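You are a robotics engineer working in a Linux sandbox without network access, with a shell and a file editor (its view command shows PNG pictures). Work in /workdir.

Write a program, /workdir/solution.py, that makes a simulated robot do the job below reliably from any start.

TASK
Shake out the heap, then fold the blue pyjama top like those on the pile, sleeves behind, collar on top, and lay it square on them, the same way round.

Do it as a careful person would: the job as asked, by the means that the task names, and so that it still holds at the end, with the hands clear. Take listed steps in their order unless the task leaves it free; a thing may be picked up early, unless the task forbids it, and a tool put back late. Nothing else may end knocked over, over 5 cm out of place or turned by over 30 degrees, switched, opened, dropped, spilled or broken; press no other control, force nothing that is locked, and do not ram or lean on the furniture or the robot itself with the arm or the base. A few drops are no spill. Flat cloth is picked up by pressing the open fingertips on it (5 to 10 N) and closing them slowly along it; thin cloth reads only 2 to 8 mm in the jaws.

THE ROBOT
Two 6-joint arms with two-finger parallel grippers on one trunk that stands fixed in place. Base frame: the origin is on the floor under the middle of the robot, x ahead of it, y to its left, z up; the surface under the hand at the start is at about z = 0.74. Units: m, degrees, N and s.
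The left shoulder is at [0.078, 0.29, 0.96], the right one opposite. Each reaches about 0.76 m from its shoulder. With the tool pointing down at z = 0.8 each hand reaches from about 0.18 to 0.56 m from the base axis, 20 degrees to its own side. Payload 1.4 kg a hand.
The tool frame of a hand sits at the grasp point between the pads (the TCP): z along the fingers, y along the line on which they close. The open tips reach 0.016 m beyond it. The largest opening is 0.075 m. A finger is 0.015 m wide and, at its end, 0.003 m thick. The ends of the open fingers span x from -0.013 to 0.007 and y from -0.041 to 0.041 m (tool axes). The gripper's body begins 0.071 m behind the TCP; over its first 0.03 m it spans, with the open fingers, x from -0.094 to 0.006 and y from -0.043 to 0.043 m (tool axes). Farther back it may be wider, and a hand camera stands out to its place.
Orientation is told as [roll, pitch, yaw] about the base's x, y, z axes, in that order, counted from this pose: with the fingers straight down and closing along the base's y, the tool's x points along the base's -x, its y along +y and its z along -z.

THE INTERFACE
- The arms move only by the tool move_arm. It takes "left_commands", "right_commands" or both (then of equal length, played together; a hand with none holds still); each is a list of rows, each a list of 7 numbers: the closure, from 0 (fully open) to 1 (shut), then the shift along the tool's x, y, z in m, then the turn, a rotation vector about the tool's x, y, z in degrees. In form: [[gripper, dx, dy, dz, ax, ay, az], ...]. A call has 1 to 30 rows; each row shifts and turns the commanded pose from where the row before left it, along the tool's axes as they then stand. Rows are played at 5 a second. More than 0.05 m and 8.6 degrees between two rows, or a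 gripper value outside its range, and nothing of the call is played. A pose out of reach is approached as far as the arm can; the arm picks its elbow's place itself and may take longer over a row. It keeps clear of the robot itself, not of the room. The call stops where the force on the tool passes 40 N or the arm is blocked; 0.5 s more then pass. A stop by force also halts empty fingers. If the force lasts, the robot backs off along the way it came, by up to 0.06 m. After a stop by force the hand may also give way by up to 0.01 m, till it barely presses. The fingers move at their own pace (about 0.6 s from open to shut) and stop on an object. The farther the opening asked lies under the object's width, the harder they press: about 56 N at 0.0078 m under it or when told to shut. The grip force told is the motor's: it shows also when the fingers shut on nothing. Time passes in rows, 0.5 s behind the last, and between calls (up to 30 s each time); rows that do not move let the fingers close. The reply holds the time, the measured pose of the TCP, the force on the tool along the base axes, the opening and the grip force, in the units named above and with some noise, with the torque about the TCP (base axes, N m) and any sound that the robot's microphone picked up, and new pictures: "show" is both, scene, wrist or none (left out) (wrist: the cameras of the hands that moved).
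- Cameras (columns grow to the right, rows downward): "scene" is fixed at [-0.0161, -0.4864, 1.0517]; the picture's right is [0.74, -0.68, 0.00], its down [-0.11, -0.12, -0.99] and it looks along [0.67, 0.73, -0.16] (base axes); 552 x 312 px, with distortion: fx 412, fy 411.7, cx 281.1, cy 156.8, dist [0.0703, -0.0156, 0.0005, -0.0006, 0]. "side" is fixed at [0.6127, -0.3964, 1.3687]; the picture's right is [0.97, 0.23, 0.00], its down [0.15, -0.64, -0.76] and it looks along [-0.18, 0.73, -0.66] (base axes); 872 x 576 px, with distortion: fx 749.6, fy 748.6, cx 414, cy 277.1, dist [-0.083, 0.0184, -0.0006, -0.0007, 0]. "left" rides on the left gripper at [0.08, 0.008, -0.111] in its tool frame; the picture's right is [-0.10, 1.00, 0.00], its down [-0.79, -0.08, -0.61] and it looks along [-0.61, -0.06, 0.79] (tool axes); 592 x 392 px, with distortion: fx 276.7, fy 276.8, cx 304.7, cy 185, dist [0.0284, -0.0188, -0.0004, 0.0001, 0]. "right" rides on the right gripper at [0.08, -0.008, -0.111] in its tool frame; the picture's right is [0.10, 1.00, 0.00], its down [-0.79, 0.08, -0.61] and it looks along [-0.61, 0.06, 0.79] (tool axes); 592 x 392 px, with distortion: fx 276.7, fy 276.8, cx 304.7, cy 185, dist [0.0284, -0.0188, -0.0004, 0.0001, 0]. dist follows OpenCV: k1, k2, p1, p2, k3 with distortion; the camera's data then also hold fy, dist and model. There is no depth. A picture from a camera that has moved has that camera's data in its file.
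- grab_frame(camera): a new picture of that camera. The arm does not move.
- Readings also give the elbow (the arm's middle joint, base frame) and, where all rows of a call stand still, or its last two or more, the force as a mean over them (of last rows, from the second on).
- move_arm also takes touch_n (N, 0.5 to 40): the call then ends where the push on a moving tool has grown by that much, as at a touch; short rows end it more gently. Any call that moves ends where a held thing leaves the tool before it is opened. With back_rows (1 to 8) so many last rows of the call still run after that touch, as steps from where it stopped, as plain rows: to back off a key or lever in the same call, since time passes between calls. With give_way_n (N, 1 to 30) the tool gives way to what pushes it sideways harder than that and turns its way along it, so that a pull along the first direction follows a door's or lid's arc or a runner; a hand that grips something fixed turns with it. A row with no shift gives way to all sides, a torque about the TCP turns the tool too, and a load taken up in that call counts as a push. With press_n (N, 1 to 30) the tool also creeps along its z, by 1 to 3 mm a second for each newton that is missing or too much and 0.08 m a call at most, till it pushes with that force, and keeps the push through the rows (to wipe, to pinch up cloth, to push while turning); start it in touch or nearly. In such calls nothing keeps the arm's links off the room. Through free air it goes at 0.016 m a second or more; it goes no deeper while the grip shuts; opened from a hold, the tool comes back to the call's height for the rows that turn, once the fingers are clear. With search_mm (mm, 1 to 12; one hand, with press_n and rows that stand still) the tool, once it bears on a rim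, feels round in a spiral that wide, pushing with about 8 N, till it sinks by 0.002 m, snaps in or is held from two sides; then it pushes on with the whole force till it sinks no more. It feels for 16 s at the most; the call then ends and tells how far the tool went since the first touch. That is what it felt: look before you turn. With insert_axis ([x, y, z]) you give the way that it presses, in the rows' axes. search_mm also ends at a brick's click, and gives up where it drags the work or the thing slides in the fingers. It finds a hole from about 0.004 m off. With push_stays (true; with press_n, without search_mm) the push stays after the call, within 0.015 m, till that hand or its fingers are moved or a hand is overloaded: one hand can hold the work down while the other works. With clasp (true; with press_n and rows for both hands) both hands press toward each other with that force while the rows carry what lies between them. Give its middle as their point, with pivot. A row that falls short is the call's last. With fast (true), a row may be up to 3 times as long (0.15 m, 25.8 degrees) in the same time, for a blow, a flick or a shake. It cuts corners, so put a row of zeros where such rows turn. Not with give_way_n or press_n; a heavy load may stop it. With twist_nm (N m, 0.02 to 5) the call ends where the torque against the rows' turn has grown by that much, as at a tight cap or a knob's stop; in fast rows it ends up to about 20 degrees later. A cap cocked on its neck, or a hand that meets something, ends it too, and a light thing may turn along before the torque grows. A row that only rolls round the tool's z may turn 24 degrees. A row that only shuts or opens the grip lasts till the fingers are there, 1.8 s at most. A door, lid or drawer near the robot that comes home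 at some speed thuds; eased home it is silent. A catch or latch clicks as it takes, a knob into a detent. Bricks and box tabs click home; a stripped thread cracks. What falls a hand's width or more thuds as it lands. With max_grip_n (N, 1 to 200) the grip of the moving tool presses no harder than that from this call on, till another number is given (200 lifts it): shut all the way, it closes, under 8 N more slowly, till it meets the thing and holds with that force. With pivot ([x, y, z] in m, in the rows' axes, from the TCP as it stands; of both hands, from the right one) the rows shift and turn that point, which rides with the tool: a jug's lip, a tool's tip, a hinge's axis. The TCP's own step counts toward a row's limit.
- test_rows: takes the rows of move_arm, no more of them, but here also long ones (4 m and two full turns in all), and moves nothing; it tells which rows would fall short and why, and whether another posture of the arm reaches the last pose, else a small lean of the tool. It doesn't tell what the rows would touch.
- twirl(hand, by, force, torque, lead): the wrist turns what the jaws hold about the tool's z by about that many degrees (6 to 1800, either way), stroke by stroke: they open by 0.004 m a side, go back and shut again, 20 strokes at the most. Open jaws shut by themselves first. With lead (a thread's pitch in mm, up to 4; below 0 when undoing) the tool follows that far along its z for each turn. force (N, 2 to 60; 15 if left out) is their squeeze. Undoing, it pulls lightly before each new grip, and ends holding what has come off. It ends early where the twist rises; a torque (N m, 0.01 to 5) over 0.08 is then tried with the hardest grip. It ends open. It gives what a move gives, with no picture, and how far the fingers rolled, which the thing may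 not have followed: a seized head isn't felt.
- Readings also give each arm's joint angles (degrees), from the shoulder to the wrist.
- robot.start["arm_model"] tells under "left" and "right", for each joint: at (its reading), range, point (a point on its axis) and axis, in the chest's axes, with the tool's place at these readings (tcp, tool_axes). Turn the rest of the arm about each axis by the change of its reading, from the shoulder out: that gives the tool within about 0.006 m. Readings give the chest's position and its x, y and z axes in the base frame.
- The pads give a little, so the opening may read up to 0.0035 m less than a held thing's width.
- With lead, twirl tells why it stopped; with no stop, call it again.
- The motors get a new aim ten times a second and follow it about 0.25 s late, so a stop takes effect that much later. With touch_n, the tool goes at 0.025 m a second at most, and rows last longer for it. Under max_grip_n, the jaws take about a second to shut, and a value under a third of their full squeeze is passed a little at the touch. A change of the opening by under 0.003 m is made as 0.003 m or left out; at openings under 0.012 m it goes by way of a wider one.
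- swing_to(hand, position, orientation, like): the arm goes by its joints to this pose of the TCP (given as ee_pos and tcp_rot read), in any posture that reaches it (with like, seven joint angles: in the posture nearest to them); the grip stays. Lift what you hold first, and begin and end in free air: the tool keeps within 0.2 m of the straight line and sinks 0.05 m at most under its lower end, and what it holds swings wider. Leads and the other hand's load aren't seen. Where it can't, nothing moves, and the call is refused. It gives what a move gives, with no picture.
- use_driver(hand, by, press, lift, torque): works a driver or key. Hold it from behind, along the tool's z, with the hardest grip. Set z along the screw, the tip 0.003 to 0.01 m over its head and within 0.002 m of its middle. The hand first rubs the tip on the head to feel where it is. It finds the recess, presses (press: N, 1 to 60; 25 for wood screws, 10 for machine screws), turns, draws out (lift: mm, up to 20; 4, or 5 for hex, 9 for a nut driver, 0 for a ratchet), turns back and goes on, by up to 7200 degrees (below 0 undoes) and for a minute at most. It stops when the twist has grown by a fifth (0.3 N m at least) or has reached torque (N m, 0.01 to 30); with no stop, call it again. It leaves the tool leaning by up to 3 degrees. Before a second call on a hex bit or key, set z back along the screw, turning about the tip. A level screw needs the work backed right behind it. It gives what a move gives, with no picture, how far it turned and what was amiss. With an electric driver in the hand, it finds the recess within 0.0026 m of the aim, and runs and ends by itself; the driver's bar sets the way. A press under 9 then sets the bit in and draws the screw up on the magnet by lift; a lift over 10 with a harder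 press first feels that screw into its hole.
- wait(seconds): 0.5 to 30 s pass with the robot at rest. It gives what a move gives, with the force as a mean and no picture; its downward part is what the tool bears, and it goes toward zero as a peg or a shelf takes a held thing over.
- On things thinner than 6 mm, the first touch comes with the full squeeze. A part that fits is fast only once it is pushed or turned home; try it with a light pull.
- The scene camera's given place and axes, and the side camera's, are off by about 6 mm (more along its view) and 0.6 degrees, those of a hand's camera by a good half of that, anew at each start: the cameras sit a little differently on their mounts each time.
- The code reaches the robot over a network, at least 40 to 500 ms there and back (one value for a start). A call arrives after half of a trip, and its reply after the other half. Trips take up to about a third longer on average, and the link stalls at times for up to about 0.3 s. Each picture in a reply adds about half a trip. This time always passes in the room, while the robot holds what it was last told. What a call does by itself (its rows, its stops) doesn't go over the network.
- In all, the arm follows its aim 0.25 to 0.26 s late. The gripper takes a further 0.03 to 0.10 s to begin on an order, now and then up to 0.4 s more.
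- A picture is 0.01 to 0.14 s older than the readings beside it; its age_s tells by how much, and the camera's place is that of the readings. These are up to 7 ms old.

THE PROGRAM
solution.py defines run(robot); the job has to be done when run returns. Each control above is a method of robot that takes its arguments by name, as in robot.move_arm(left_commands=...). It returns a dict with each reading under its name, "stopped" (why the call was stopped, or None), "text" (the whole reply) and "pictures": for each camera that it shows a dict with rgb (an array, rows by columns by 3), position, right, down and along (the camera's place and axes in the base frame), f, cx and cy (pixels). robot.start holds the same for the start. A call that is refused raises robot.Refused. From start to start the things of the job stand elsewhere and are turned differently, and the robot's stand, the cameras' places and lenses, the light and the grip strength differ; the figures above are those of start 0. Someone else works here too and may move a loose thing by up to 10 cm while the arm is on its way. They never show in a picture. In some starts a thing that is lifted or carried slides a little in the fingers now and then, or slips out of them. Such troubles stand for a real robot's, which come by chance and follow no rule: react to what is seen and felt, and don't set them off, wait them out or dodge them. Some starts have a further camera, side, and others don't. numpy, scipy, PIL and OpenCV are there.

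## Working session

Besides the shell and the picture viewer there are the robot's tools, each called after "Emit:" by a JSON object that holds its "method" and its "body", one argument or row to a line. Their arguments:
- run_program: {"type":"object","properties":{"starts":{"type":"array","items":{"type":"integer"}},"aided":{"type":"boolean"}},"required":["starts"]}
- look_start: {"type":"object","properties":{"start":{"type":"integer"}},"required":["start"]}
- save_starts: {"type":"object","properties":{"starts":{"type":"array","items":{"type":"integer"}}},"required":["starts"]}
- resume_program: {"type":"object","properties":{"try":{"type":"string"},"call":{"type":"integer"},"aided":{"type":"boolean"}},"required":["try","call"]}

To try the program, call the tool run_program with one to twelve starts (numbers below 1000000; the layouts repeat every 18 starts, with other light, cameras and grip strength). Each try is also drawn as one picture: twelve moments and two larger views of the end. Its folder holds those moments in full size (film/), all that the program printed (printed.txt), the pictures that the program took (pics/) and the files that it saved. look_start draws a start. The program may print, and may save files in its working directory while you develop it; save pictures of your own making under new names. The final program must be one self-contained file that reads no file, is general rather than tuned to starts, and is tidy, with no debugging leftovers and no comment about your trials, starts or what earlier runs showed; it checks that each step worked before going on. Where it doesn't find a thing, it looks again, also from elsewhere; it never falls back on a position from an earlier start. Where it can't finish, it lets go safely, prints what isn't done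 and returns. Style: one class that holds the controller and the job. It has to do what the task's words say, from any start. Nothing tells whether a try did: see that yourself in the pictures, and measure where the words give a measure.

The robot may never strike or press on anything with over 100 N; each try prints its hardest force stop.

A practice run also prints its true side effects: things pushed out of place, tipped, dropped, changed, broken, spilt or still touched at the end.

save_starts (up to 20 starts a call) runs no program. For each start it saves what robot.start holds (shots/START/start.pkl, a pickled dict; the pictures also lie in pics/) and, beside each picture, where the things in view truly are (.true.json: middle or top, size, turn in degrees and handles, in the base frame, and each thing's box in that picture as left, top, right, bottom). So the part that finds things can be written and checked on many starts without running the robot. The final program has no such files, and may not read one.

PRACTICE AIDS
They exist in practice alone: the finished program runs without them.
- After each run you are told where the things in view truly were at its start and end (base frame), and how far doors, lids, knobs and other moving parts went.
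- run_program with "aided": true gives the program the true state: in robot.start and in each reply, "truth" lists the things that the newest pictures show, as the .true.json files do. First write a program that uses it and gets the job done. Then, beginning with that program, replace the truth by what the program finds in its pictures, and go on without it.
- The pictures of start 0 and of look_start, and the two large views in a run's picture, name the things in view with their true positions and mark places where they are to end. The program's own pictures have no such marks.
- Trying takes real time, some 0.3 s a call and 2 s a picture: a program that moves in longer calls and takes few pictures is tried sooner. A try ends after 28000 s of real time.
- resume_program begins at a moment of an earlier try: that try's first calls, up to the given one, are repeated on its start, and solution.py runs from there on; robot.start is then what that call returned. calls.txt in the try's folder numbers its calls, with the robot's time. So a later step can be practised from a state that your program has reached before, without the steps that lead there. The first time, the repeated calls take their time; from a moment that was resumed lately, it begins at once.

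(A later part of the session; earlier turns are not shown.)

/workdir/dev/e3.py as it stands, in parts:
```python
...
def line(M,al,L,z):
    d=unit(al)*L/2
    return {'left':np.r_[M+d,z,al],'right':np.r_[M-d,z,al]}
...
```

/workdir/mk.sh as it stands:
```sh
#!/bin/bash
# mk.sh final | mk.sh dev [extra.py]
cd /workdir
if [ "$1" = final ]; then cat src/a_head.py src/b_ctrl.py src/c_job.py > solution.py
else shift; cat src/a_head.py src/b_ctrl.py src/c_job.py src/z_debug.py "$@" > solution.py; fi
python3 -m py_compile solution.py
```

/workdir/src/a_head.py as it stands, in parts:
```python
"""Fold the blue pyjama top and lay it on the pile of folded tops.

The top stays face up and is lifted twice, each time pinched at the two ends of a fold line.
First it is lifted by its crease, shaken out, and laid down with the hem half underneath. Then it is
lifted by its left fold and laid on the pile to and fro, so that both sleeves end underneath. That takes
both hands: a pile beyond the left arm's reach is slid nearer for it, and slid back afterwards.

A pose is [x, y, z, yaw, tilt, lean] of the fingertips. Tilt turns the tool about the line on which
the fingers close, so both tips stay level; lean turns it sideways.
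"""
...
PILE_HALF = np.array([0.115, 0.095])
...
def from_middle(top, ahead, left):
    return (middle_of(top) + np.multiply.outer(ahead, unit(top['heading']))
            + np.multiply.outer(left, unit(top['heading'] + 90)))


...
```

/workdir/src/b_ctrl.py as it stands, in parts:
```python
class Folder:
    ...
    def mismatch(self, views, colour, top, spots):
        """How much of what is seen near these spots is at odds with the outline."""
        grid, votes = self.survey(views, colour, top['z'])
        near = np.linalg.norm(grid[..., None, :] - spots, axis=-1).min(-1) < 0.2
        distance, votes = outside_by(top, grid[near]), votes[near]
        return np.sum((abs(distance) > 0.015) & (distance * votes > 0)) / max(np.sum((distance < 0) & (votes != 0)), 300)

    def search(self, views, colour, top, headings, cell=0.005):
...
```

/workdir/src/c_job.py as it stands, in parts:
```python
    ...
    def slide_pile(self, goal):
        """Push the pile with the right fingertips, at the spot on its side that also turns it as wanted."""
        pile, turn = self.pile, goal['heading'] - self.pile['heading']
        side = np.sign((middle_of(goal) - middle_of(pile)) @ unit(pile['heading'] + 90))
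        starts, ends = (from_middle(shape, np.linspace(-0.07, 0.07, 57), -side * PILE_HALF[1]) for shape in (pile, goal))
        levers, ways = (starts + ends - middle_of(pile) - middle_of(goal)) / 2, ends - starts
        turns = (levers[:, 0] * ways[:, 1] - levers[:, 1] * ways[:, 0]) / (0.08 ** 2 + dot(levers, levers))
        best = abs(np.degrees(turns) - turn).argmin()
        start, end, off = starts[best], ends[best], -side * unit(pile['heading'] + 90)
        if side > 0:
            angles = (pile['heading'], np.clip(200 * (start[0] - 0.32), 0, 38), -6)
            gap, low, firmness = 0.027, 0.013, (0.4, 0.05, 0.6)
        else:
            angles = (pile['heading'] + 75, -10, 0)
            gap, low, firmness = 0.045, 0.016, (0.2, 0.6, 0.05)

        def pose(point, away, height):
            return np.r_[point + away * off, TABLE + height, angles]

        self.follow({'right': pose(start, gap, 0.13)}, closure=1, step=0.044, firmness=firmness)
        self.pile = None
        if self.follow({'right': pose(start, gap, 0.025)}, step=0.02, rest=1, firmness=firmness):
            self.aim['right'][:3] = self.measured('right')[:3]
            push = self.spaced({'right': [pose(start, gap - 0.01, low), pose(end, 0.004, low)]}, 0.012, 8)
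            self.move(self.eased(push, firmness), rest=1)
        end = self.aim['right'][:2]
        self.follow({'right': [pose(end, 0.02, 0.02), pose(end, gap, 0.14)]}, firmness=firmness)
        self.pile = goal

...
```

```bash
cd /workdir; python3 tools/fwd.py '031*' | cut -c1-200; grep -H 'NEAT\|STOP\|Not done' runs/031*/log.txt | cut -c1-220; python3 tools/corn.py '031*'; python3 tools/top.py '031*' last
```

```text
 1 031 163  right   -2 left  -13 | pile err  -7  -3 -0.1 | tilts  36  -2 hang  24/-41   3/ 35 dz  12 neck  73 tip   3 | turn  25/-62   3/ 15 dz  12 neck  95 tip  17 | last  22/-51  -4/  5
 2 031 164  right   -5 left  -16 | pile err   2  10  1.0 | tilts  36 -18 hang  38/-24 -15/ 69 dz   1 neck  71 tip  -2 | turn  25/-65   9/ 13 dz   5 neck  96 tip  37 | last  20/-51  -3/ 28
 3 031 165  right  -10 left  -20 | pile err  -1 -10 -2.2 | tilts  36  -0 hang  22/-29  10/ 31 dz   6 neck  76 tip  -8 | turn  23/-59   5/ 18 dz  13 neck  96 tip   5 | last  21/-51  -1/  5
 6 031 168  right   -9 left  -17 | pile err  14   1 -0.3 | tilts  36  -1 hang  23/-41   5/ 33 dz   7 neck  79 tip  -1 | turn  17/-65   8/ 19 dz  -3 neck  95 tip  11 | last  14/-35  -2/ 10
 8 031 170  right   -1 left   -8 | pile err  13   3  0.0 | tilts  36 -17 hang  22/-45  -2/ 43 dz   4 neck  76 tip   9 | turn  15/-68   7/  6 dz  -7 neck  91 tip   2 | last  14/-37 -16/  5
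10 031 172  right    2 left   -9 | pile err -13  -6 -0.4 | tilts  36 -21 hang  25/-34 -13/ 54 dz   2 neck  71 tip -23 | turn  27/-58   1/ 18 dz   5 neck  99 tip  16 | last  21/-51 -19/ 26
11 031 173  right  -14 left  -17 | pile err  -9  13  1.3 | tilts  36 -14 hang  42/ 11  -2/ 72 dz   8 neck  68 tip  -1 | turn  25/-73   7/ 29 dz   4 neck  88 tip   6 | last  20/-52  -3/ 34
12 031 174  right   -2 left  -13 | pile err  -4  -9 -2.5 | tilts  36 -18 hang  22/-34  -2/ 38 dz   5 neck  80 tip   3 | turn  19/-65   3/ 10 dz   2 neck  91 tip   1 | last  16/-47 -16/  6
16 031 160  right   -1 left  -11 | pile err   1   3  0.4 | tilts  36  -0 hang  23/-41   5/ 30 dz  11 neck  78 tip  16 | turn  15/-65   5/ 18 dz   1 neck 104 tip  29 | last  14/-42  -0/  4
16 031 178  right    5 left   -6 | pile err   3   0 -0.5 | tilts  36  -0 hang  23/-41   5/ 32 dz   7 neck  75 tip  18 | turn  14/-66   6/ 18 dz   4 neck  93 tip  33 | last  13/-40  -1/  5
16 031 196  right    3 left   -5 | pile err   3   0 -0.6 | tilts  37   1 hang  25/-41   6/ 30 dz   8 neck  83 tip  33 | turn  19/-67   5/ 18 dz   2 neck 100 tip  51 | last  16/-42   0/  5
17 031 179  right   -6 left  -23 | pile err -22 -19 -0.3 | tilts  36  -9 hang  41/-54  -1/ 42 dz   3 neck  63 tip -26 | turn  25/-67   4/-19 dz   7 neck  96 tip  -5 | last  21/-52  -9/  2
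runs/031_start160/log.txt:#34 131s carry n21 |l [ 0.249 -0.367  0.913] [-16.  24. -50.] e[0. 0. 0.] F0 w5.5 |r [ 0.398 -0.398  0.905] [-15.  -2.  13.] e[0. 0. 0.] F-1 w4.9 STOP None [('left hand out of reach, approached 
runs/031_start160/log.txt:  NEAT True [-0.003 -0.001  0.007  0.011] -1.7 {'left': np.float64(0.0019617347043836314), 'right': np.float64(0.006720168313888553)}
runs/031_start163/log.txt:  NEAT True [-0.004  0.004  0.01   0.011] -0.3 {'left': np.float64(0.0006696049950198394), 'right': np.float64(-0.004345743840833746)}
runs/031_start164/log.txt:  NEAT True [-0.002 -0.     0.003  0.008] 0.1 {'left': np.float64(0.0018221013336380265), 'right': np.float64(0.002419368976302165)}
runs/031_start165/log.txt:  NEAT True [-0.005  0.004  0.003  0.008] -0.4 {'left': np.float64(0.0032074467375230453), 'right': np.float64(-0.006722468074459198)}
runs/031_start168/log.txt:  NEAT True [-0.005 -0.005 -0.005  0.008] -2.2 {'left': np.float64(0.005054475327600061), 'right': np.float64(0.00012852716390903708)}
runs/031_start170/log.txt:  NEAT True [-0.004 -0.013  0.004  0.006] 0.6 {'left': np.float64(-0.001988508101071318), 'right': np.float64(0.0037177168764301514)}
runs/031_start172/log.txt:  NEAT True [0.003 0.002 0.009 0.009] -1.0 {'left': np.float64(-0.0023376750101117283), 'right': np.float64(0.0011394612113528636)}
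runs/031_start173/log.txt:#31 128s pinch n5 |l [0.5   0.132 0.746] [-78.  37.   1.] e[0. 0. 0.] F4 w10.8 T-0.01 |r [ 0.514 -0.005  0.749] [-78. -16.  -0.] e[0. 0. 0.] F4 w10.8 T0.02 STOP stopped in row 4 (right hand): th
runs/031_start173/log.txt:  NEAT True [-0.001 -0.006 -0.001  0.013] -2.3 {'left': np.float64(-0.0036066627304367493), 'right': np.float64(0.003080440309352469)}
runs/031_start174/log.txt:  NEAT True [-0.007 -0.009  0.005  0.009] -2.0 {'left': np.float64(0.0014218570335996494), 'right': np.float64(-0.002520108412925696)}
runs/031_start178/log.txt:#34 133s carry n21 |l [ 0.249 -0.368  0.914] [-14.  24. -51.] e[0. 0. 0.] F-0 w6.4 |r [ 0.4   -0.397  0.904] [-13.  -1.  13.] e[0. 0. 0.] F-2 w6.4 STOP None [('left hand out of reach, approached
runs/031_start178/log.txt:  NEAT True [ 0.001 -0.002  0.011  0.011] -1.2 {'left': np.float64(-0.0006197141659199093), 'right': np.float64(-0.0003796202974919449)}
runs/031_start179/log.txt:  NEAT True [-0.007 -0.002  0.004  0.008] -0.0 {'left': np.float64(0.008737344843877004), 'right': np.float64(-0.01207826198689867)}
runs/031_start196/log.txt:  NEAT True [0.004 0.002 0.017 0.012] -1.5 {'left': np.float64(-0.00015998204815099396), 'right': np.float64(0.005612112141325509)}
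031_start160   FL   97   87 FR  103  -94 NL -106   92 NR -108  -76 | neck  107  -4 | hem   90  18   97 -17 | slv  29  64   4 -25 | top 29
031_start163   FL   89   93 FR  101  -82 NL -108   90 NR -105  -83 | neck  100  -1 | hem   84  30  102   7 | slv  16  78  -1 -29 | top 30
031_start164   FL   91   87 FR  103  -93 NL -112   87 NR -106  -79 | neck  102   8 | hem   92  30   86  -4 | slv  39  57  12 -36 | top 30
031_start165   FL   89   87 FR   97  -82 NL -113   88 NR -113  -73 | neck  101  -3 | hem   87  21   72  10 | slv   6  79   7 -24 | top 30
031_start168   FL   86   90 FR   94  -95 NL -108   84 NR -105  -82 | neck   98  -7 | hem   83  21   77 -23 | slv  12  61   8 -38 | top 34
031_start170   FL   93   98 FR  105  -77 NL -103   93 NR -104  -99 | neck  101   5 | hem   91  39   86   3 | slv   1  60   7 -30 | top 29
031_start172   FL   96   85 FR  104  -82 NL  -99   94 NR -103  -74 | neck  103  -1 | hem   93  25   93  -1 | slv  17  70  19 -28 | top 31
031_start173   FL   85   92 FR   96  -88 NL -107   97 NR -122  -81 | neck   92  -7 | hem   87  40   77 -21 | slv   6  60   0 -24 | top 29
031_start174   FL   88   75 FR  105  -85 NL -100   83 NR -113  -79 | neck  100 -16 | hem   67  45   91   7 | slv   1  70  18   1 | top 33
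031_start178   FL  100   90 FR  108  -83 NL -104   92 NR  -93  -86 | neck  102  -0 | hem   97  29  103 -18 | slv  33  63   3 -34 | top 30
031_start179   FL   77   94 FR   99  -81 NL -113   79 NR -111  -91 | neck   99  -2 | hem   83  21   77   6 | slv  -4  71  18 -17 | top 34
031_start196   FL   99   94 FR  111  -85 NL  -98   97 NR -100  -77 | neck  107  -4 | hem   98  45  112   3 | slv  51  77   5 -22 | top 29
mean           FL   91   89 FR  102  -86 NL -106   90 NR -107  -82 | neck  101  -3 | hem   88  30   89  -4 | slv  17  68   8 -26 | top 31
std            FL    6    6 FR    5    6 NL    5    5 NR    7    7 | neck    4   6 | hem    8   9   12  12 | slv  17   7   7  10 | top  2
```

View /workdir/tmp/a.png

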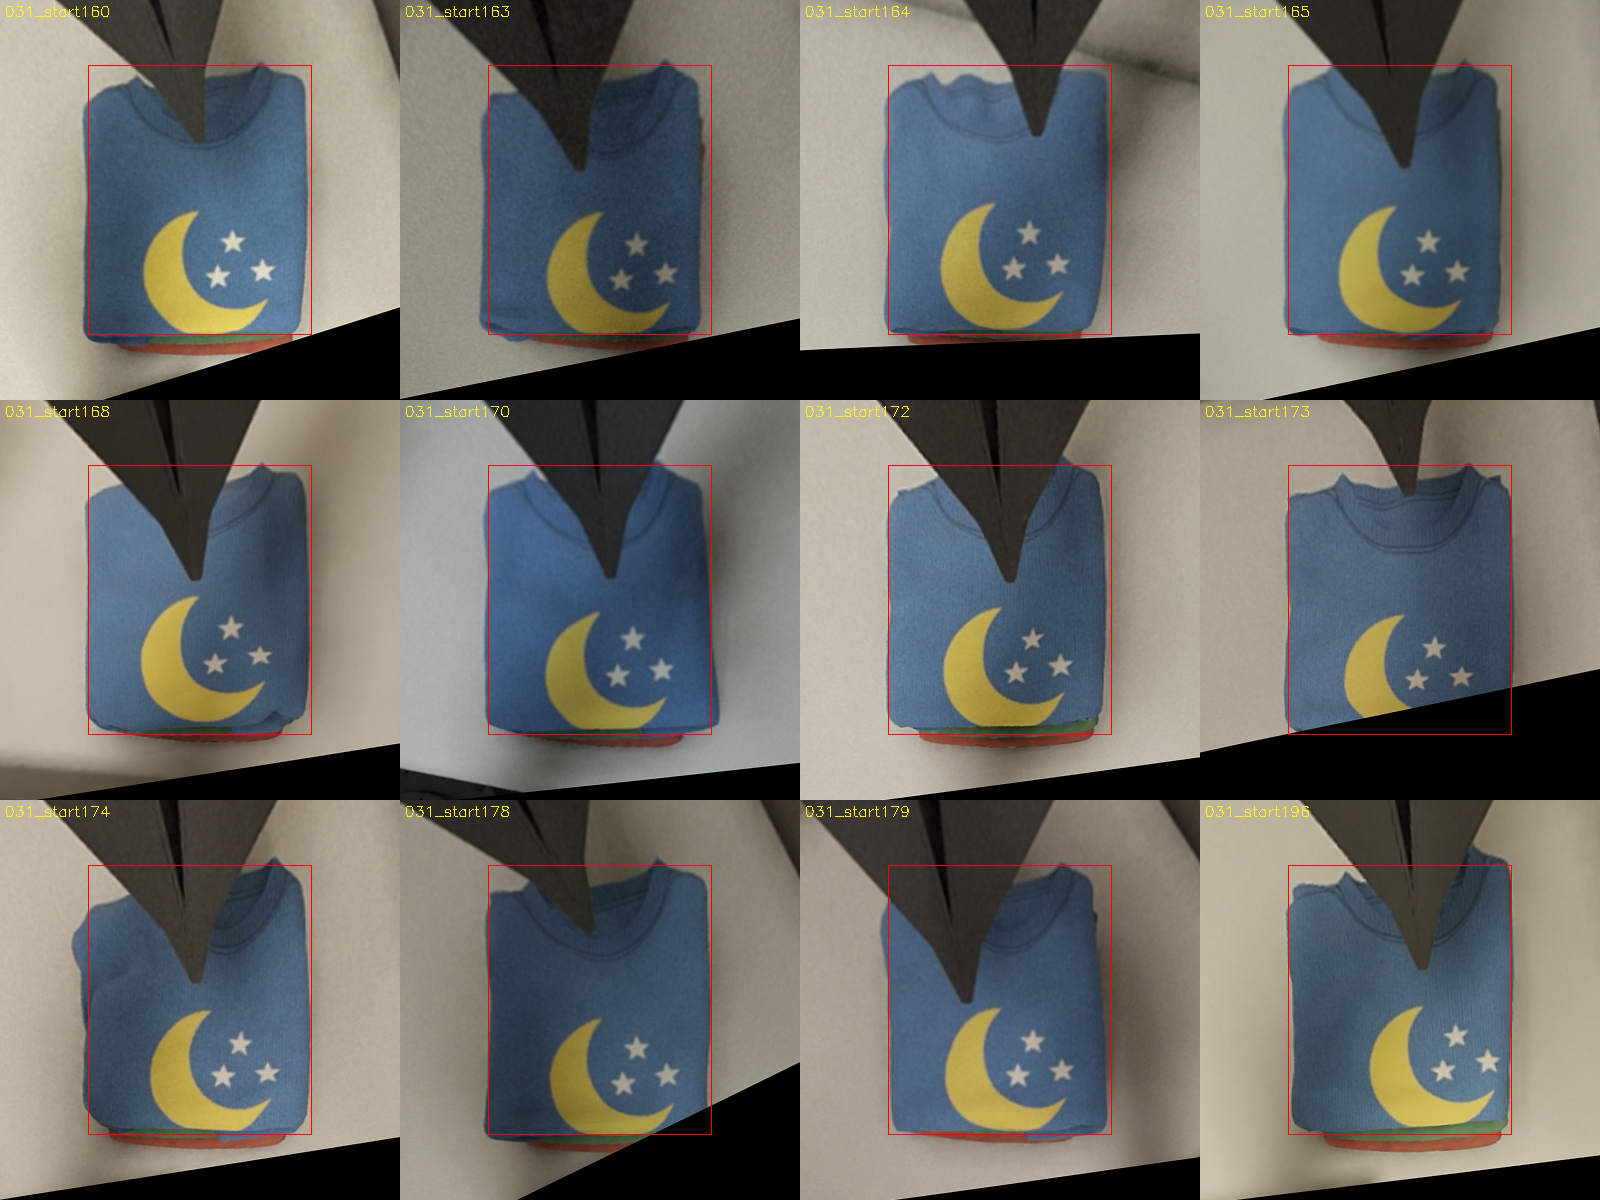

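```bash
cd /workdir && grep -h 'STOP' runs/031*/log.txt | cut -c150-700; sed -n '/#26 /,/TELL/p' runs/031_start174/log.txt | cut -c1-230; ls runs/031_start174/ | grep v_ | tr '\n' ' '
```

```text
P None [('left hand out of reach, approached as far as the arm can', 'row 21 (row 21: the arm would meet the other arm; short by 0.005 m and 0.0 degrees)')]
 T0.02 STOP stopped in row 4 (right hand): the held thing left the tool; the commanded pose is now the measured one []
OP None [('left hand out of reach, approached as far as the arm can', 'row 21 (row 21: the arm would meet the other arm; short by 0.007 m and 0.0 degrees)')]
#26 108s pinch n3 |l [0.507 0.145 0.77 ] [-77.  34.   0.] e[2. 1. 8.] F1 w59.8 |r [ 0.54  -0.014  0.772] [-89. -17.   0.] e[10. -6. 10.] F1 w59.8
#27 109s pinch n1 |l [0.505 0.153 0.752] [-77.  35.  -0.] e[ 1.  1. -0.] F2 w59.8 |r [ 0.526 -0.012  0.748] [-89. -17.  -1.] e[-4. -0. -4.] F1 w59.8
#28 111s pinch n6 |l [0.509 0.145 0.746] [-78.  36.   0.] e[0. 0. 3.] F9 w59.8 T-0.13 |r [ 0.529 -0.005  0.745] [-89. -18.  -1.] e[0. 0. 3.] F7 w60.2 T0.20
#29 124s pinch n5 |l [0.514 0.139 0.745] [-78.  37.   1.] e[0. 0. 3.] F9 w4.1 T-0.06 |r [0.528 0.002 0.748] [-89. -20.  -1.] e[0. 0. 3.] F9 w4.8 T0.07
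#30 125s pinch n2 |l [0.503 0.147 0.773] [-78.  36.   1.] e[-5.  2. -7.] F-2 w4.1 |r [ 0.532 -0.011  0.77 ] [-90. -19.  -1.] e[  3.  -5. -12.] F-1 w4.8
#31 130s carry n15 |l [0.385 0.104 1.071] [-88.  25.  12.] e[-5.  4. -7.] F-2 w3.7 |r [ 0.455 -0.048  1.075] [-70. -13.  21.] e[  5.  -9. -11.] F-2 w4.8
      hem [[0.472, -0.039, 1.037], [0.484, -0.073, 0.833]] slv [[0.4, -0.018, 0.747], [0.45, 0.026, 0.977]] neck [0.456, -0.08, 0.998]
#32 136s carry n17 |l [ 0.29  -0.038  1.071] [-33.  22. -34.] e[-6.  8. -7.] F2 w3.7 |r [ 0.447 -0.086  1.076] [-16.  -2.  38.] e[  2.  -9. -10.] F1 w4.8
      hem [[0.461, -0.059, 1.045], [0.495, -0.074, 0.841]] slv [[0.4, -0.101, 0.752], [0.405, -0.036, 0.977]] neck [0.478, -0.104, 1.005]
#33 142s carry n21 |l [ 0.265 -0.369  0.91 ] [-14.  22. -53.] e[ 1. -4.  8.] F0 w3.4 |r [ 0.41  -0.39   0.902] [-14.  -9.  15.] e[-3.  5. -0.] F-1 w4.8
      hem [[0.432, -0.361, 0.87], [0.463, -0.205, 0.793]] slv [[0.368, -0.153, 0.741], [0.38, -0.327, 0.807]] neck [0.458, -0.354, 0.842]
#34 145s carry n6 |l [ 0.259 -0.384  0.972] [-20.  19. -65.] e[-2.  0. -3.] F0 w3.4 |r [ 0.411 -0.417  0.974] [-13.   3.  10.] e[ 1. -2. -3.] F2 w4.8
      hem [[0.434, -0.396, 0.938], [0.468, -0.303, 0.792]] slv [[0.385, -0.225, 0.785], [0.378, -0.378, 0.861]] neck [0.458, -0.397, 0.911]
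#35 149s carry n13 |l [ 0.28  -0.264  0.829] [-12.  20. -51.] e[-5. -1. -5.] F-3 w3.4 |r [ 0.435 -0.296  0.835] [-12. -17.   6.] e[ 1. -3.  1.] F-1 w4.8
      hem [[0.448, -0.273, 0.798], [0.469, -0.3, 0.791]] slv [[0.385, -0.225, 0.786], [0.391, -0.314, 0.794]] neck [0.47, -0.348, 0.795]
#36 151s carry n5 |l [ 0.294 -0.217  0.807] [-12.  16. -47.] e[ 3. -1. -0.] F-1 w3.4 |r [ 0.438 -0.249  0.807] [-11. -16.   6.] e[-3. -2. -0.] F0 w4.8
      hem [[0.444, -0.255, 0.783], [0.468, -0.296, 0.783]] slv [[0.385, -0.225, 0.783], [0.395, -0.29, 0.802]] neck [0.472, -0.313, 0.797]
#37 154s release n1 |l [ 0.293 -0.218  0.808] [-13.  17. -47.] e[ 1. -1.  1.] F-2 w41.5 |r [ 0.439 -0.248  0.806] [-12. -15.   6.] e[-2. -2. -1.] F0 w41.5
#38 156s release n7 |l [ 0.299 -0.188  0.919] [-13.  18. -48.] e[ 3. -1.  2.] F-2 w41.5 |r [ 0.447 -0.219  0.913] [-12.  -8.   9.] e[ 3. -2. -4.] F-1 w41.5
#39 159s look_ove n8 |l [ 0.299 -0.031  0.962] [-34.   5. -31.] e[-1.  1.  2.] F-1 w0.0 |r [ 0.289 -0.29   1.   ] [-10.  -2.   5.] e[ 1.  2. -0.] F1 w0.0
  SEE blue x=0.043 y=-0.253 z=0.794 heading=-10.252 crease=0.225 left=0.096 right=0.089 seen=0.794 agrees=0.974 mid [ 0.374 -0.313]
  TRUE centre=[0.365, -0.292, 0.795] neck=[0.474, -0.316, 0.796] [[0.445, -0.255, 0.783], [0.468, -0.295, 0.783]] neck seen [ 0.47 -0.33]
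  TELL 40 laid [[0.445, -0.255, 0.783], [0.468, -0.295, 0.783], [0.385, -0.225, 0.783], [0.394, -0.294, 0.802]] neck [0.474, -0.316, 0.796] top 0.822 corners [[0.475, -0.387, 0.788], [0.474, -0.231, 0.802], [0.279, -0.206, 0.811],
v_000_see_side.jpg v_001_look_left.jpg v_001_look_right.jpg v_002_look_left.jpg v_002_look_right.jpg v_003_look_left.jpg v_003_look_right.jpg v_003_see_side.jpg v_004_look_left.jpg v_004_look_right.jpg v_009_pinch_scene.jpg v_009_pinch_side.jpg v_011_shake_scene.jpg v_011_shake_side.jpg v_017_look_left.jpg v_017_look_right.jpg v_017_see_side.jpg v_018_look_left.jpg v_018_look_right.jpg v_018_see_side.jpg v_023_look_left.jpg v_023_look_right.jpg v_023_see_side.jpg v_024_look_left.jpg v_024_look_right.jpg v_024_see_side.jpg v_025_look_left.jpg v_025_look_right.jpg v_028_grip_left.jpg v_028_grip_right.jpg v_030_grip_left.jpg v_030_grip_right.jpg v_030_pinch_scene.jpg v_030_pinch_side.jpg v_031_carry_scene.jpg v_031_carry_side.jpg v_032_carry_scene.jpg v_032_carry_side.jpg v_033_carry_scene.jpg v_033_carry_side.jpg v_034_carry_scene.jpg v_034_carry_side.jpg v_035_carry_scene.jpg v_035_carry_side.jpg v_036_carry_scene.jpg v_036_carry_side.jpg v_039_look_left.jpg v_039_look_right.jpg v_039_see_side.jpg v_040_laid_scene.jpg v_040_laid_side.jpg v_057_look_left.jpg v_057_look_right.jpg v_057_see_side.jpg v_058_back_scene.jpg v_058_back_side.jpg v_063_look_left.jpg v_063_look_right.jpg v_063_see_side.jpg v_064_back_scene.jpg v_064_back_side.jpg v_064_end_scene.jpg v_064_end_side.jpg 
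```

```bash
cd /workdir && sed -n '/#31 /,/TELL/p' runs/031_start160/log.txt | cut -c1-230; cat tools/obl.py
```

```text
#31 117s pinch n2 |l [0.471 0.145 0.774] [-79.  37.   0.] e[-4.  2. -6.] F-2 w6.2 |r [ 0.494 -0.008  0.772] [-79.  -1.  -0.] e[-1. -0. -8.] F-2 w5.2
#32 121s carry n14 |l [0.385 0.102 1.072] [-87.  31.   4.] e[-6.  4. -6.] F-3 w6.2 |r [ 0.44  -0.043  1.077] [-70.   2.  35.] e[-9.  0. -9.] F-2 w5.2
      hem [[0.468, -0.069, 1.021], [0.478, -0.081, 0.841]] slv [[0.427, -0.028, 0.755], [0.453, 0.023, 0.959]] neck [0.449, -0.088, 1.009]
#33 126s carry n15 |l [ 0.286 -0.042  1.071] [-35.  23. -41.] e[-4.  9. -7.] F2 w6.0 |r [ 0.432 -0.086  1.082] [-16.   5.  30.] e[-7. -2. -4.] F-4 w5.2
      hem [[0.47, -0.084, 1.026], [0.488, -0.077, 0.848]] slv [[0.416, -0.087, 0.76], [0.394, -0.038, 0.961]] neck [0.476, -0.107, 1.017]
#34 131s carry n21 |l [ 0.249 -0.367  0.913] [-16.  24. -50.] e[0. 0. 0.] F0 w5.5 |r [ 0.398 -0.398  0.905] [-15.  -2.  13.] e[0. 0. 0.] F-1 w4.9 STOP None [('left hand out of reach, approached as far as the arm can', 'row 21 (row
      hem [[0.43, -0.379, 0.851], [0.442, -0.26, 0.801]] slv [[0.375, -0.17, 0.743], [0.351, -0.324, 0.802]] neck [0.442, -0.386, 0.846]
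#35 133s carry n1 |l [ 0.253 -0.366  0.899] [-14.  21. -51.] e[ 1.  3. -3.] F0 w5.5 |r [ 0.399 -0.402  0.902] [-13.  -1.  13.] e[-2.  0.  0.] F0 w4.9
      hem [[0.433, -0.379, 0.85], [0.443, -0.258, 0.801]] slv [[0.374, -0.171, 0.743], [0.356, -0.325, 0.799]] neck [0.445, -0.386, 0.844]
#36 135s carry n6 |l [ 0.252 -0.391  0.971] [-16.  15. -65.] e[ 3. -2. -4.] F0 w5.5 |r [ 0.398 -0.425  0.972] [-13.   5.  18.] e[ 0. -4. -5.] F-2 w5.2
      hem [[0.433, -0.42, 0.916], [0.451, -0.355, 0.8]] slv [[0.4, -0.252, 0.783], [0.353, -0.381, 0.851]] neck [0.444, -0.435, 0.909]
#37 139s carry n13 |l [ 0.269 -0.27   0.832] [-10.  17. -49.] e[-5. -3. -2.] F-2 w5.2 |r [ 0.419 -0.302  0.834] [-11.  -1.   7.] e[-4. -2. -0.] F1 w4.9
      hem [[0.444, -0.318, 0.783], [0.445, -0.371, 0.793]] slv [[0.4, -0.252, 0.783], [0.353, -0.348, 0.791]] neck [0.454, -0.361, 0.8]
#38 141s carry n5 |l [ 0.286 -0.224  0.808] [-11.  14. -42.] e[ 3. -3.  1.] F-2 w5.2 |r [ 0.434 -0.257  0.806] [-11.  -0.   4.] e[ 3. -3. -1.] F-0 w4.9
      hem [[0.451, -0.307, 0.783], [0.452, -0.343, 0.792]] slv [[0.4, -0.251, 0.783], [0.36, -0.335, 0.79]] neck [0.464, -0.331, 0.792]
#39 144s release n1 |l [ 0.287 -0.225  0.808] [-12.  14. -42.] e[ 4. -4.  1.] F-2 w41.3 |r [ 0.437 -0.258  0.805] [-11.   0.   4.] e[ 6. -4. -2.] F0 w41.1
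#40 146s release n7 |l [ 0.291 -0.195  0.916] [-12.  14. -42.] e[ 3. -4. -1.] F-3 w41.3 |r [ 0.446 -0.227  0.907] [-11.   1.   4.] e[  9.  -3. -10.] F-1 w41.1
#41 148s look_ove n7 |l [ 0.303 -0.034  0.963] [-32.   2. -31.] e[3. 2. 3.] F-2 w0.0 |r [ 0.285 -0.299  0.994] [-9.  2.  2.] e[ 7. -3. -6.] F1 w0.0
  SEE blue x=0.041 y=-0.246 z=0.794 heading=-11.567 crease=0.221 left=0.095 right=0.087 seen=0.868 agrees=0.965 mid [ 0.37  -0.313]
  TRUE centre=[0.354, -0.307, 0.794] neck=[0.464, -0.333, 0.792] [[0.451, -0.308, 0.783], [0.452, -0.344, 0.792]] neck seen [ 0.467 -0.333]
  TELL 42 laid [[0.451, -0.308, 0.783], [0.452, -0.344, 0.792], [0.4, -0.251, 0.783], [0.36, -0.336, 0.79]] neck [0.464, -0.333, 0.792] top 0.816 corners [[0.445, -0.42, 0.788], [0.469, -0.242, 0.791], [0.271, -0.202, 0.808], [0.2
import sys,glob,cv2,numpy as np,re
ims=[]; size=400
for run in [r for g in sys.argv[1].split(',') for r in sorted(glob.glob('/workdir/runs/'+g),key=lambda r:int(r.split('start')[1]))]:
    laid=glob.glob(run+'/v_*_laid_*.jpg'); n=int(re.search(r'v_(\d+)',laid[0])[1]) if laid else 999
    f=[f for f in sorted(glob.glob(run+'/v_*_look_left.jpg')) if int(re.search(r'v_(\d+)',f)[1])<=n][-1]
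    im=cv2.imread(f); b=im.astype(int); m=cv2.erode(((b[...,0]-b[...,2])>22).astype(np.uint8),np.ones((3,3))); ys,xs=np.nonzero(m)
    if len(xs)<100: continue
    cx,cy=(xs.min()+xs.max())//2,(ys.min()+ys.max())//2; r=max(np.ptp(xs),np.ptp(ys))//2+20
    p=cv2.copyMakeBorder(im,r,r,r,r,cv2.BORDER_CONSTANT); c=cv2.resize(p[cy:cy+2*r,cx:cx+2*r],(size,size),interpolation=cv2.INTER_CUBIC)[::-1,::-1]
    c=np.clip(c*1.4,0,255).astype(np.uint8); t=re.findall(r'top ([0-9.]+)',open(run+'/log.txt').read())
    cv2.putText(c,run.split('/')[-1]+' %d'%(1000*float(t[-1])-782),(4,16),0,0.5,(0,0,255),1); ims.append(c)
ims+=[0*ims[0]]*(-len(ims)%4); cv2.imwrite('/workdir/tmp/a.png',np.vstack([np.hstack(ims[i:i+4]) for i in range(0,len(ims),4)]))
```

```bash
cd /workdir && python3 - <<'E'
p='src/a_head.py'; s=open(p).read()
old=s[:s.index('A pose is')]
new='''"""Fold the blue pyjama top and lay it on the pile of folded tops.

The top stays face up and is lifted twice, each time pinched at the two ends of a fold line.
First it is lifted by its crease, shaken out, and laid down with the hem half underneath. Then it is
lifted by its left fold, drawn across the pile and laid back over itself, so that both sleeves end
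underneath, and its folds are patted flat. That takes both hands: a pile beyond the left arm's reach
is slid nearer for it, and slid back afterwards.

'''
s=s.replace(old,new); open(p,'w').write(s)
p='src/b_ctrl.py'; s=open(p).read()
s=s.replace("""        return np.sum((abs(distance) > 0.015) & (distance * votes > 0)) / max(np.sum((distance < 0) & (votes != 0)), 300)
""","""        at_odds, covered = (abs(distance) > 0.015) & (distance * votes > 0), (distance < 0) & (votes != 0)
        return at_odds.sum() / max(covered.sum(), 300)
""")
open(p,'w').write(s)
p='src/c_job.py'; s=open(p).read()
s=s.replace("""        starts, ends = (from_middle(shape, np.linspace(-0.07, 0.07, 57), -side * PILE_HALF[1]) for shape in (pile, goal))
""","""        along_side = np.linspace(-0.07, 0.07, 57)
        starts, ends = (from_middle(shape, along_side, -side * PILE_HALF[1]) for shape in (pile, goal))
""")
open(p,'w').write(s)
E
./mk.sh final && awk 'length>120{print FILENAME": "FNR": "length}' solution.py; python3 -m pyflakes solution.py 2>&1 | head; wc -l solution.py; mkdir -p old10 && cp src/*.py old10/; cp solution.py old10/solution_final.py
```

```text
python3.13: No module named pyflakes
885 solution.py
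```

Emit:
{"method": "run_program", "body": {
  "starts": [216,217,218,220,221,223,225,228,229,230,231,232]
}}

```text
start 216: the program ran to its end; ended at 198 s after 91 calls; force stops 0; side effects: none; picture: runs/032_start216/film.png
truly, at the start (base frame, m): blue pyjama top middle [0.513, 0.102, 0.742], its own corners (two of the hem, then the upper outer ends) [[0.283, 0.27, 0.742], [0.28, -0.063, 0.742], [0.626, -0.151, 0.743], [0.63, 0.353, 0.743]], the middle of its top edge [0.716, 0.1, 0.742], 100% lying open; folded green pyjama top middle [0.441, -0.406, 0.771], turned -83.0 degrees; folded red pyjama top middle [0.441, -0.399, 0.75], turned -86.0 degrees
truly, at the end (base frame, m): blue pyjama top middle [0.432, -0.391, 0.793], its own corners (two of the hem, then the upper outer ends) [[0.521, -0.36, 0.783], [0.53, -0.382, 0.783], [0.448, -0.317, 0.783], [0.463, -0.411, 0.795]], the middle of its top edge [0.544, -0.381, 0.785], 27% lying open; folded green pyjama top middle [0.445, -0.397, 0.771], turned -79.0 degrees; folded red pyjama top middle [0.447, -0.393, 0.75], turned -81.0 degrees
truly, parts that move: bathroom door lever turns from 0 (shut) to 40 (open) degrees: -0 at the start, -0 to -0 on the way, -0 at the end
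Done: the blue top lies folded on the pile.

start 217: the program ran to its end; ended at 180 s after 85 calls; force stops 0; side effects: none; picture: runs/032_start217/film.png
truly, at the start (base frame, m): blue pyjama top middle [0.414, -0.014, 0.742], its own corners (two of the hem, then the upper outer ends) [[0.175, 0.141, 0.742], [0.191, -0.191, 0.742], [0.541, -0.26, 0.743], [0.516, 0.244, 0.742]], the middle of its top edge [0.617, -0.004, 0.742], 100% lying open; folded green pyjama top middle [0.366, -0.41, 0.771], turned -111.0 degrees; folded red pyjama top middle [0.364, -0.403, 0.75], turned -114.0 degrees
truly, at the end (base frame, m): blue pyjama top middle [0.35, -0.401, 0.793], its own corners (two of the hem, then the upper outer ends) [[0.445, -0.412, 0.783], [0.442, -0.444, 0.783], [0.403, -0.354, 0.783], [0.365, -0.42, 0.797]], the middle of its top edge [0.455, -0.443, 0.795], 27% lying open; folded green pyjama top middle [0.362, -0.406, 0.771], turned -109.0 degrees; folded red pyjama top middle [0.359, -0.407, 0.75], turned -113.0 degrees
Done: the blue top lies folded on the pile.

start 218: the program ran to its end; ended at 193 s after 85 calls; force stops 0; side effects: none; picture: runs/032_start218/film.png
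truly, at the start (base frame, m): blue pyjama top middle [0.463, 0.007, 0.742], its own corners (two of the hem, then the upper outer ends) [[0.238, 0.182, 0.742], [0.225, -0.151, 0.742], [0.568, -0.25, 0.743], [0.588, 0.254, 0.743]], the middle of its top edge [0.666, -0.001, 0.742], 100% lying open; folded green pyjama top middle [0.511, -0.429, 0.771], turned -82.0 degrees; folded red pyjama top middle [0.511, -0.42, 0.75], turned -84.0 degrees
truly, at the end (base frame, m): blue pyjama top middle [0.492, -0.428, 0.793], its own corners (two of the hem, then the upper outer ends) [[0.584, -0.362, 0.783], [0.591, -0.412, 0.783], [0.51, -0.357, 0.783], [0.528, -0.434, 0.795]], the middle of its top edge [0.6, -0.407, 0.798], 27% lying open; folded green pyjama top middle [0.503, -0.429, 0.771], turned -78.0 degrees; folded red pyjama top middle [0.501, -0.425, 0.75], turned -76.0 degrees
Done: the blue top lies folded on the pile.

start 220: the program ran to its end; ended at 201 s after 85 calls; force stops 0; side effects: none; picture: runs/032_start220/film.png
truly, at the start (base frame, m): blue pyjama top middle [0.451, -0.032, 0.742], its own corners (two of the hem, then the upper outer ends) [[0.223, 0.139, 0.742], [0.216, -0.194, 0.742], [0.56, -0.287, 0.743], [0.571, 0.218, 0.743]], the middle of its top edge [0.654, -0.037, 0.742], 100% lying open; folded green pyjama top middle [0.454, -0.495, 0.771], turned -110.0 degrees; folded red pyjama top middle [0.452, -0.489, 0.75], turned -112.0 degrees
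truly, at the end (base frame, m): blue pyjama top middle [0.425, -0.478, 0.792], its own corners (two of the hem, then the upper outer ends) [[0.535, -0.482, 0.783], [0.52, -0.519, 0.783], [0.463, -0.428, 0.783], [0.446, -0.517, 0.792]], the middle of its top edge [0.524, -0.522, 0.792], 28% lying open; folded green pyjama top middle [0.44, -0.482, 0.771], turned -110.0 degrees; folded red pyjama top middle [0.436, -0.484, 0.75], turned -111.0 degrees
Done: the blue top lies folded on the pile.

start 221: the program ran to its end; ended at 187 s after 85 calls; force stops 0; side effects: none; picture: runs/032_start221/film.png
truly, at the start (base frame, m): blue pyjama top middle [0.447, -0.032, 0.742], its own corners (two of the hem, then the upper outer ends) [[0.217, 0.136, 0.742], [0.214, -0.197, 0.742], [0.56, -0.286, 0.743], [0.564, 0.219, 0.743]], the middle of its top edge [0.65, -0.034, 0.742], 100% lying open; folded green pyjama top middle [0.446, -0.448, 0.771], turned -86.0 degrees; folded red pyjama top middle [0.446, -0.443, 0.75], turned -89.0 degrees
truly, at the end (base frame, m): blue pyjama top middle [0.44, -0.441, 0.792], its own corners (two of the hem, then the upper outer ends) [[0.534, -0.372, 0.783], [0.551, -0.452, 0.782], [0.46, -0.391, 0.783], [0.48, -0.463, 0.791]], the middle of its top edge [0.548, -0.427, 0.789], 29% lying open; folded green pyjama top middle [0.438, -0.441, 0.771], turned -83.0 degrees; folded red pyjama top middle [0.445, -0.441, 0.75], turned -87.0 degrees
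Done: the blue top lies folded on the pile.

start 223: the program ran to its end; ended at 201 s after 85 calls; force stops 0; side effects: none; picture: runs/032_start223/film.png
truly, at the start (base frame, m): blue pyjama top middle [0.419, 0.032, 0.742], its own corners (two of the hem, then the upper outer ends) [[0.189, 0.2, 0.742], [0.187, -0.133, 0.742], [0.531, -0.221, 0.743], [0.535, 0.283, 0.743]], the middle of its top edge [0.622, 0.031, 0.742], 100% lying open; folded green pyjama top middle [0.349, -0.405, 0.771], turned -81.0 degrees; folded red pyjama top middle [0.349, -0.396, 0.75], turned -84.0 degrees
truly, at the end (base frame, m): blue pyjama top middle [0.351, -0.402, 0.792], its own corners (two of the hem, then the upper outer ends) [[0.443, -0.341, 0.783], [0.435, -0.384, 0.783], [0.347, -0.346, 0.783], [0.384, -0.418, 0.791]], the middle of its top edge [0.46, -0.379, 0.789], 28% lying open; folded green pyjama top middle [0.364, -0.398, 0.771], turned -76.0 degrees; folded red pyjama top middle [0.366, -0.395, 0.75], turned -80.0 degrees
Done: the blue top lies folded on the pile.

start 225: the program ran to its end; ended at 193 s after 85 calls; force stops 0; side effects: none; picture: runs/032_start225/film.png
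truly, at the start (base frame, m): blue pyjama top middle [0.499, 0.022, 0.742], its own corners (two of the hem, then the upper outer ends) [[0.269, 0.19, 0.742], [0.267, -0.143, 0.742], [0.612, -0.231, 0.743], [0.615, 0.273, 0.743]], the middle of its top edge [0.702, 0.021, 0.742], 100% lying open; folded green pyjama top middle [0.489, -0.398, 0.771], turned -88.0 degrees; folded red pyjama top middle [0.488, -0.394, 0.75], turned -90.0 degrees
truly, at the end (base frame, m): blue pyjama top middle [0.481, -0.387, 0.794], its own corners (two of the hem, then the upper outer ends) [[0.578, -0.358, 0.783], [0.583, -0.388, 0.786], [0.496, -0.324, 0.782], [0.509, -0.399, 0.794]], the middle of its top edge [0.593, -0.383, 0.792], 27% lying open; folded green pyjama top middle [0.488, -0.384, 0.771], turned -83.0 degrees; folded red pyjama top middle [0.488, -0.38, 0.75], turned -83.0 degrees
Done: the blue top lies folded on the pile.

start 228: the program ran to its end; ended at 198 s after 85 calls; force stops 0; side effects: none; picture: runs/032_start228/film.png
truly, at the start (base frame, m): blue pyjama top middle [0.411, 0.009, 0.742], its own corners (two of the hem, then the upper outer ends) [[0.187, 0.185, 0.742], [0.173, -0.148, 0.742], [0.515, -0.248, 0.743], [0.536, 0.256, 0.743]], the middle of its top edge [0.614, 0.0, 0.742], 100% lying open; folded green pyjama top middle [0.338, -0.496, 0.771], turned -100.0 degrees; folded red pyjama top middle [0.337, -0.497, 0.75], turned -102.0 degrees
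truly, at the end (base frame, m): blue pyjama top middle [0.31, -0.48, 0.793], its own corners (two of the hem, then the upper outer ends) [[0.42, -0.492, 0.785], [0.384, -0.531, 0.783], [0.335, -0.432, 0.783], [0.333, -0.522, 0.797]], the middle of its top edge [0.407, -0.536, 0.786], 28% lying open; folded green pyjama top middle [0.326, -0.488, 0.771], turned -111.0 degrees; folded red pyjama top middle [0.32, -0.487, 0.75], turned -113.0 degrees
Done: the blue top lies folded on the pile.

start 229: the program ran to its end; ended at 202 s after 90 calls; force stops 0; side effects: none; picture: runs/032_start229/film.png
truly, at the start (base frame, m): blue pyjama top middle [0.474, 0.042, 0.742], its own corners (two of the hem, then the upper outer ends) [[0.245, 0.211, 0.742], [0.241, -0.122, 0.742], [0.586, -0.212, 0.743], [0.592, 0.293, 0.743]], the middle of its top edge [0.677, 0.039, 0.742], 100% lying open; folded green pyjama top middle [0.461, -0.388, 0.771], turned -70.0 degrees; folded red pyjama top middle [0.458, -0.383, 0.75], turned -73.0 degrees
truly, at the end (base frame, m): blue pyjama top middle [0.449, -0.376, 0.793], its own corners (two of the hem, then the upper outer ends) [[0.529, -0.31, 0.783], [0.542, -0.344, 0.783], [0.45, -0.308, 0.783], [0.483, -0.389, 0.791]], the middle of its top edge [0.551, -0.33, 0.792], 28% lying open; folded green pyjama top middle [0.464, -0.377, 0.771], turned -66.0 degrees; folded red pyjama top middle [0.461, -0.383, 0.75], turned -66.0 degrees
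Done: the blue top lies folded on the pile.

start 230: the program ran to its end; ended at 228 s after 85 calls; force stops 0; side effects: none; picture: runs/032_start230/film.png
truly, at the start (base frame, m): blue pyjama top middle [0.469, -0.07, 0.742], its own corners (two of the hem, then the upper outer ends) [[0.241, 0.101, 0.742], [0.234, -0.232, 0.742], [0.578, -0.325, 0.743], [0.589, 0.179, 0.743]], the middle of its top edge [0.672, -0.075, 0.742], 100% lying open; folded green pyjama top middle [0.458, -0.477, 0.771], turned -110.0 degrees; folded red pyjama top middle [0.457, -0.47, 0.75], turned -113.0 degrees
truly, at the end (base frame, m): blue pyjama top middle [0.434, -0.463, 0.793], its own corners (two of the hem, then the upper outer ends) [[0.543, -0.431, 0.783], [0.529, -0.487, 0.783], [0.463, -0.408, 0.782], [0.474, -0.485, 0.799]], the middle of its top edge [0.537, -0.497, 0.791], 27% lying open; folded green pyjama top middle [0.444, -0.463, 0.771], turned -106.0 degrees; folded red pyjama top middle [0.442, -0.468, 0.75], turned -107.0 degrees
Done: the blue top lies folded on the pile.

start 231: the program ran to its end; ended at 186 s after 85 calls; force stops 0; side effects: none; picture: runs/032_start231/film.png
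truly, at the start (base frame, m): blue pyjama top middle [0.463, 0.074, 0.742], its own corners (two of the hem, then the upper outer ends) [[0.234, 0.244, 0.742], [0.229, -0.089, 0.742], [0.574, -0.18, 0.743], [0.582, 0.324, 0.743]], the middle of its top edge [0.666, 0.071, 0.742], 100% lying open; folded green pyjama top middle [0.474, -0.34, 0.771], turned -89.0 degrees; folded red pyjama top middle [0.473, -0.338, 0.75], turned -92.0 degrees
truly, at the end (base frame, m): blue pyjama top middle [0.47, -0.325, 0.794], its own corners (two of the hem, then the upper outer ends) [[0.563, -0.292, 0.783], [0.557, -0.321, 0.783], [0.487, -0.258, 0.782], [0.503, -0.349, 0.799]], the middle of its top edge [0.581, -0.313, 0.785], 27% lying open; folded green pyjama top middle [0.476, -0.33, 0.771], turned -83.0 degrees; folded red pyjama top middle [0.476, -0.326, 0.75], turned -82.0 degrees
Done: the blue top lies folded on the pile.

start 232: the program ran to its end; ended at 212 s after 89 calls; force stops 0; side effects: none; picture: runs/032_start232/film.png
truly, at the start (base frame, m): blue pyjama top middle [0.403, -0.03, 0.742], its own corners (two of the hem, then the upper outer ends) [[0.172, 0.137, 0.742], [0.171, -0.196, 0.742], [0.517, -0.283, 0.743], [0.518, 0.222, 0.743]], the middle of its top edge [0.606, -0.031, 0.742], 100% lying open; folded green pyjama top middle [0.337, -0.51, 0.771], turned -102.0 degrees; folded red pyjama top middle [0.335, -0.51, 0.75], turned -104.0 degrees
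truly, at the end (base frame, m): blue pyjama top middle [0.331, -0.493, 0.792], its own corners (two of the hem, then the upper outer ends) [[0.431, -0.489, 0.783], [0.435, -0.542, 0.786], [0.394, -0.445, 0.783], [0.327, -0.52, 0.791]], the middle of its top edge [0.432, -0.535, 0.79], 28% lying open; folded green pyjama top middle [0.325, -0.501, 0.771], turned -107.0 degrees; folded red pyjama top middle [0.32, -0.502, 0.75], turned -108.0 degrees; bathroom door lever middle [-0.012, -0.819, 1.021], turned to -0.0 degrees (shut 0.0, open 40.0)
truly, parts that move: bathroom door lever turns from 0 (shut) to 40 (open) degrees: -0 at the start, -0 to -0 on the way, -0 at the end
Done: the blue top lies folded on the pile.
```

```bash
cd /workdir; ls runs/032_start216 runs/032_start216/film; ls runs/032_start216/pics | tail -12; cat runs/032_start216/pics/$(ls runs/032_start216/pics | grep json | tail -1); cat runs/032_start216/printed.txt; tail -5 runs/032_start216/calls.txt; grep -il 'stop\|reach' runs/032*/calls.txt
```

```text
runs/032_start216:
calls.txt
film
film.png
pics
printed.txt
solution.py

runs/032_start216/film:
00_0s.png
01_16s.png
02_51s.png
03_67s.png
04_80s.png
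05_95s.png
06_111s.png
07_133s.png
08_148s.png
09_165s.png
10_185s.png
11_198s.png
080_left.json
080_left.png
081_right.json
081_right.png
102_left.json
102_left.png
103_right.json
103_right.png
111_left.json
111_left.png
112_right.json
112_right.png
{"position": [0.2811, -0.4259, 1.1228], "right": [-0.3003, 0.9441, -0.1361], "down": [0.7526, 0.3222, 0.5743], "along": [0.5861, 0.0701, -0.8073], "f": 276.7, "cx": 304.7, "cy": 185.0, "fy": 276.8, "dist": [0.0284, -0.0188, -0.0004, 0.0001, 0], "model": "radial", "age_s": 0.029}Done: the blue top lies folded on the pile.
87 191.3 s move_arm
88 193.2 s move_arm
89 197.3 s move_arm
90 197.5 s grab_frame
91 197.6 s grab_frame
```

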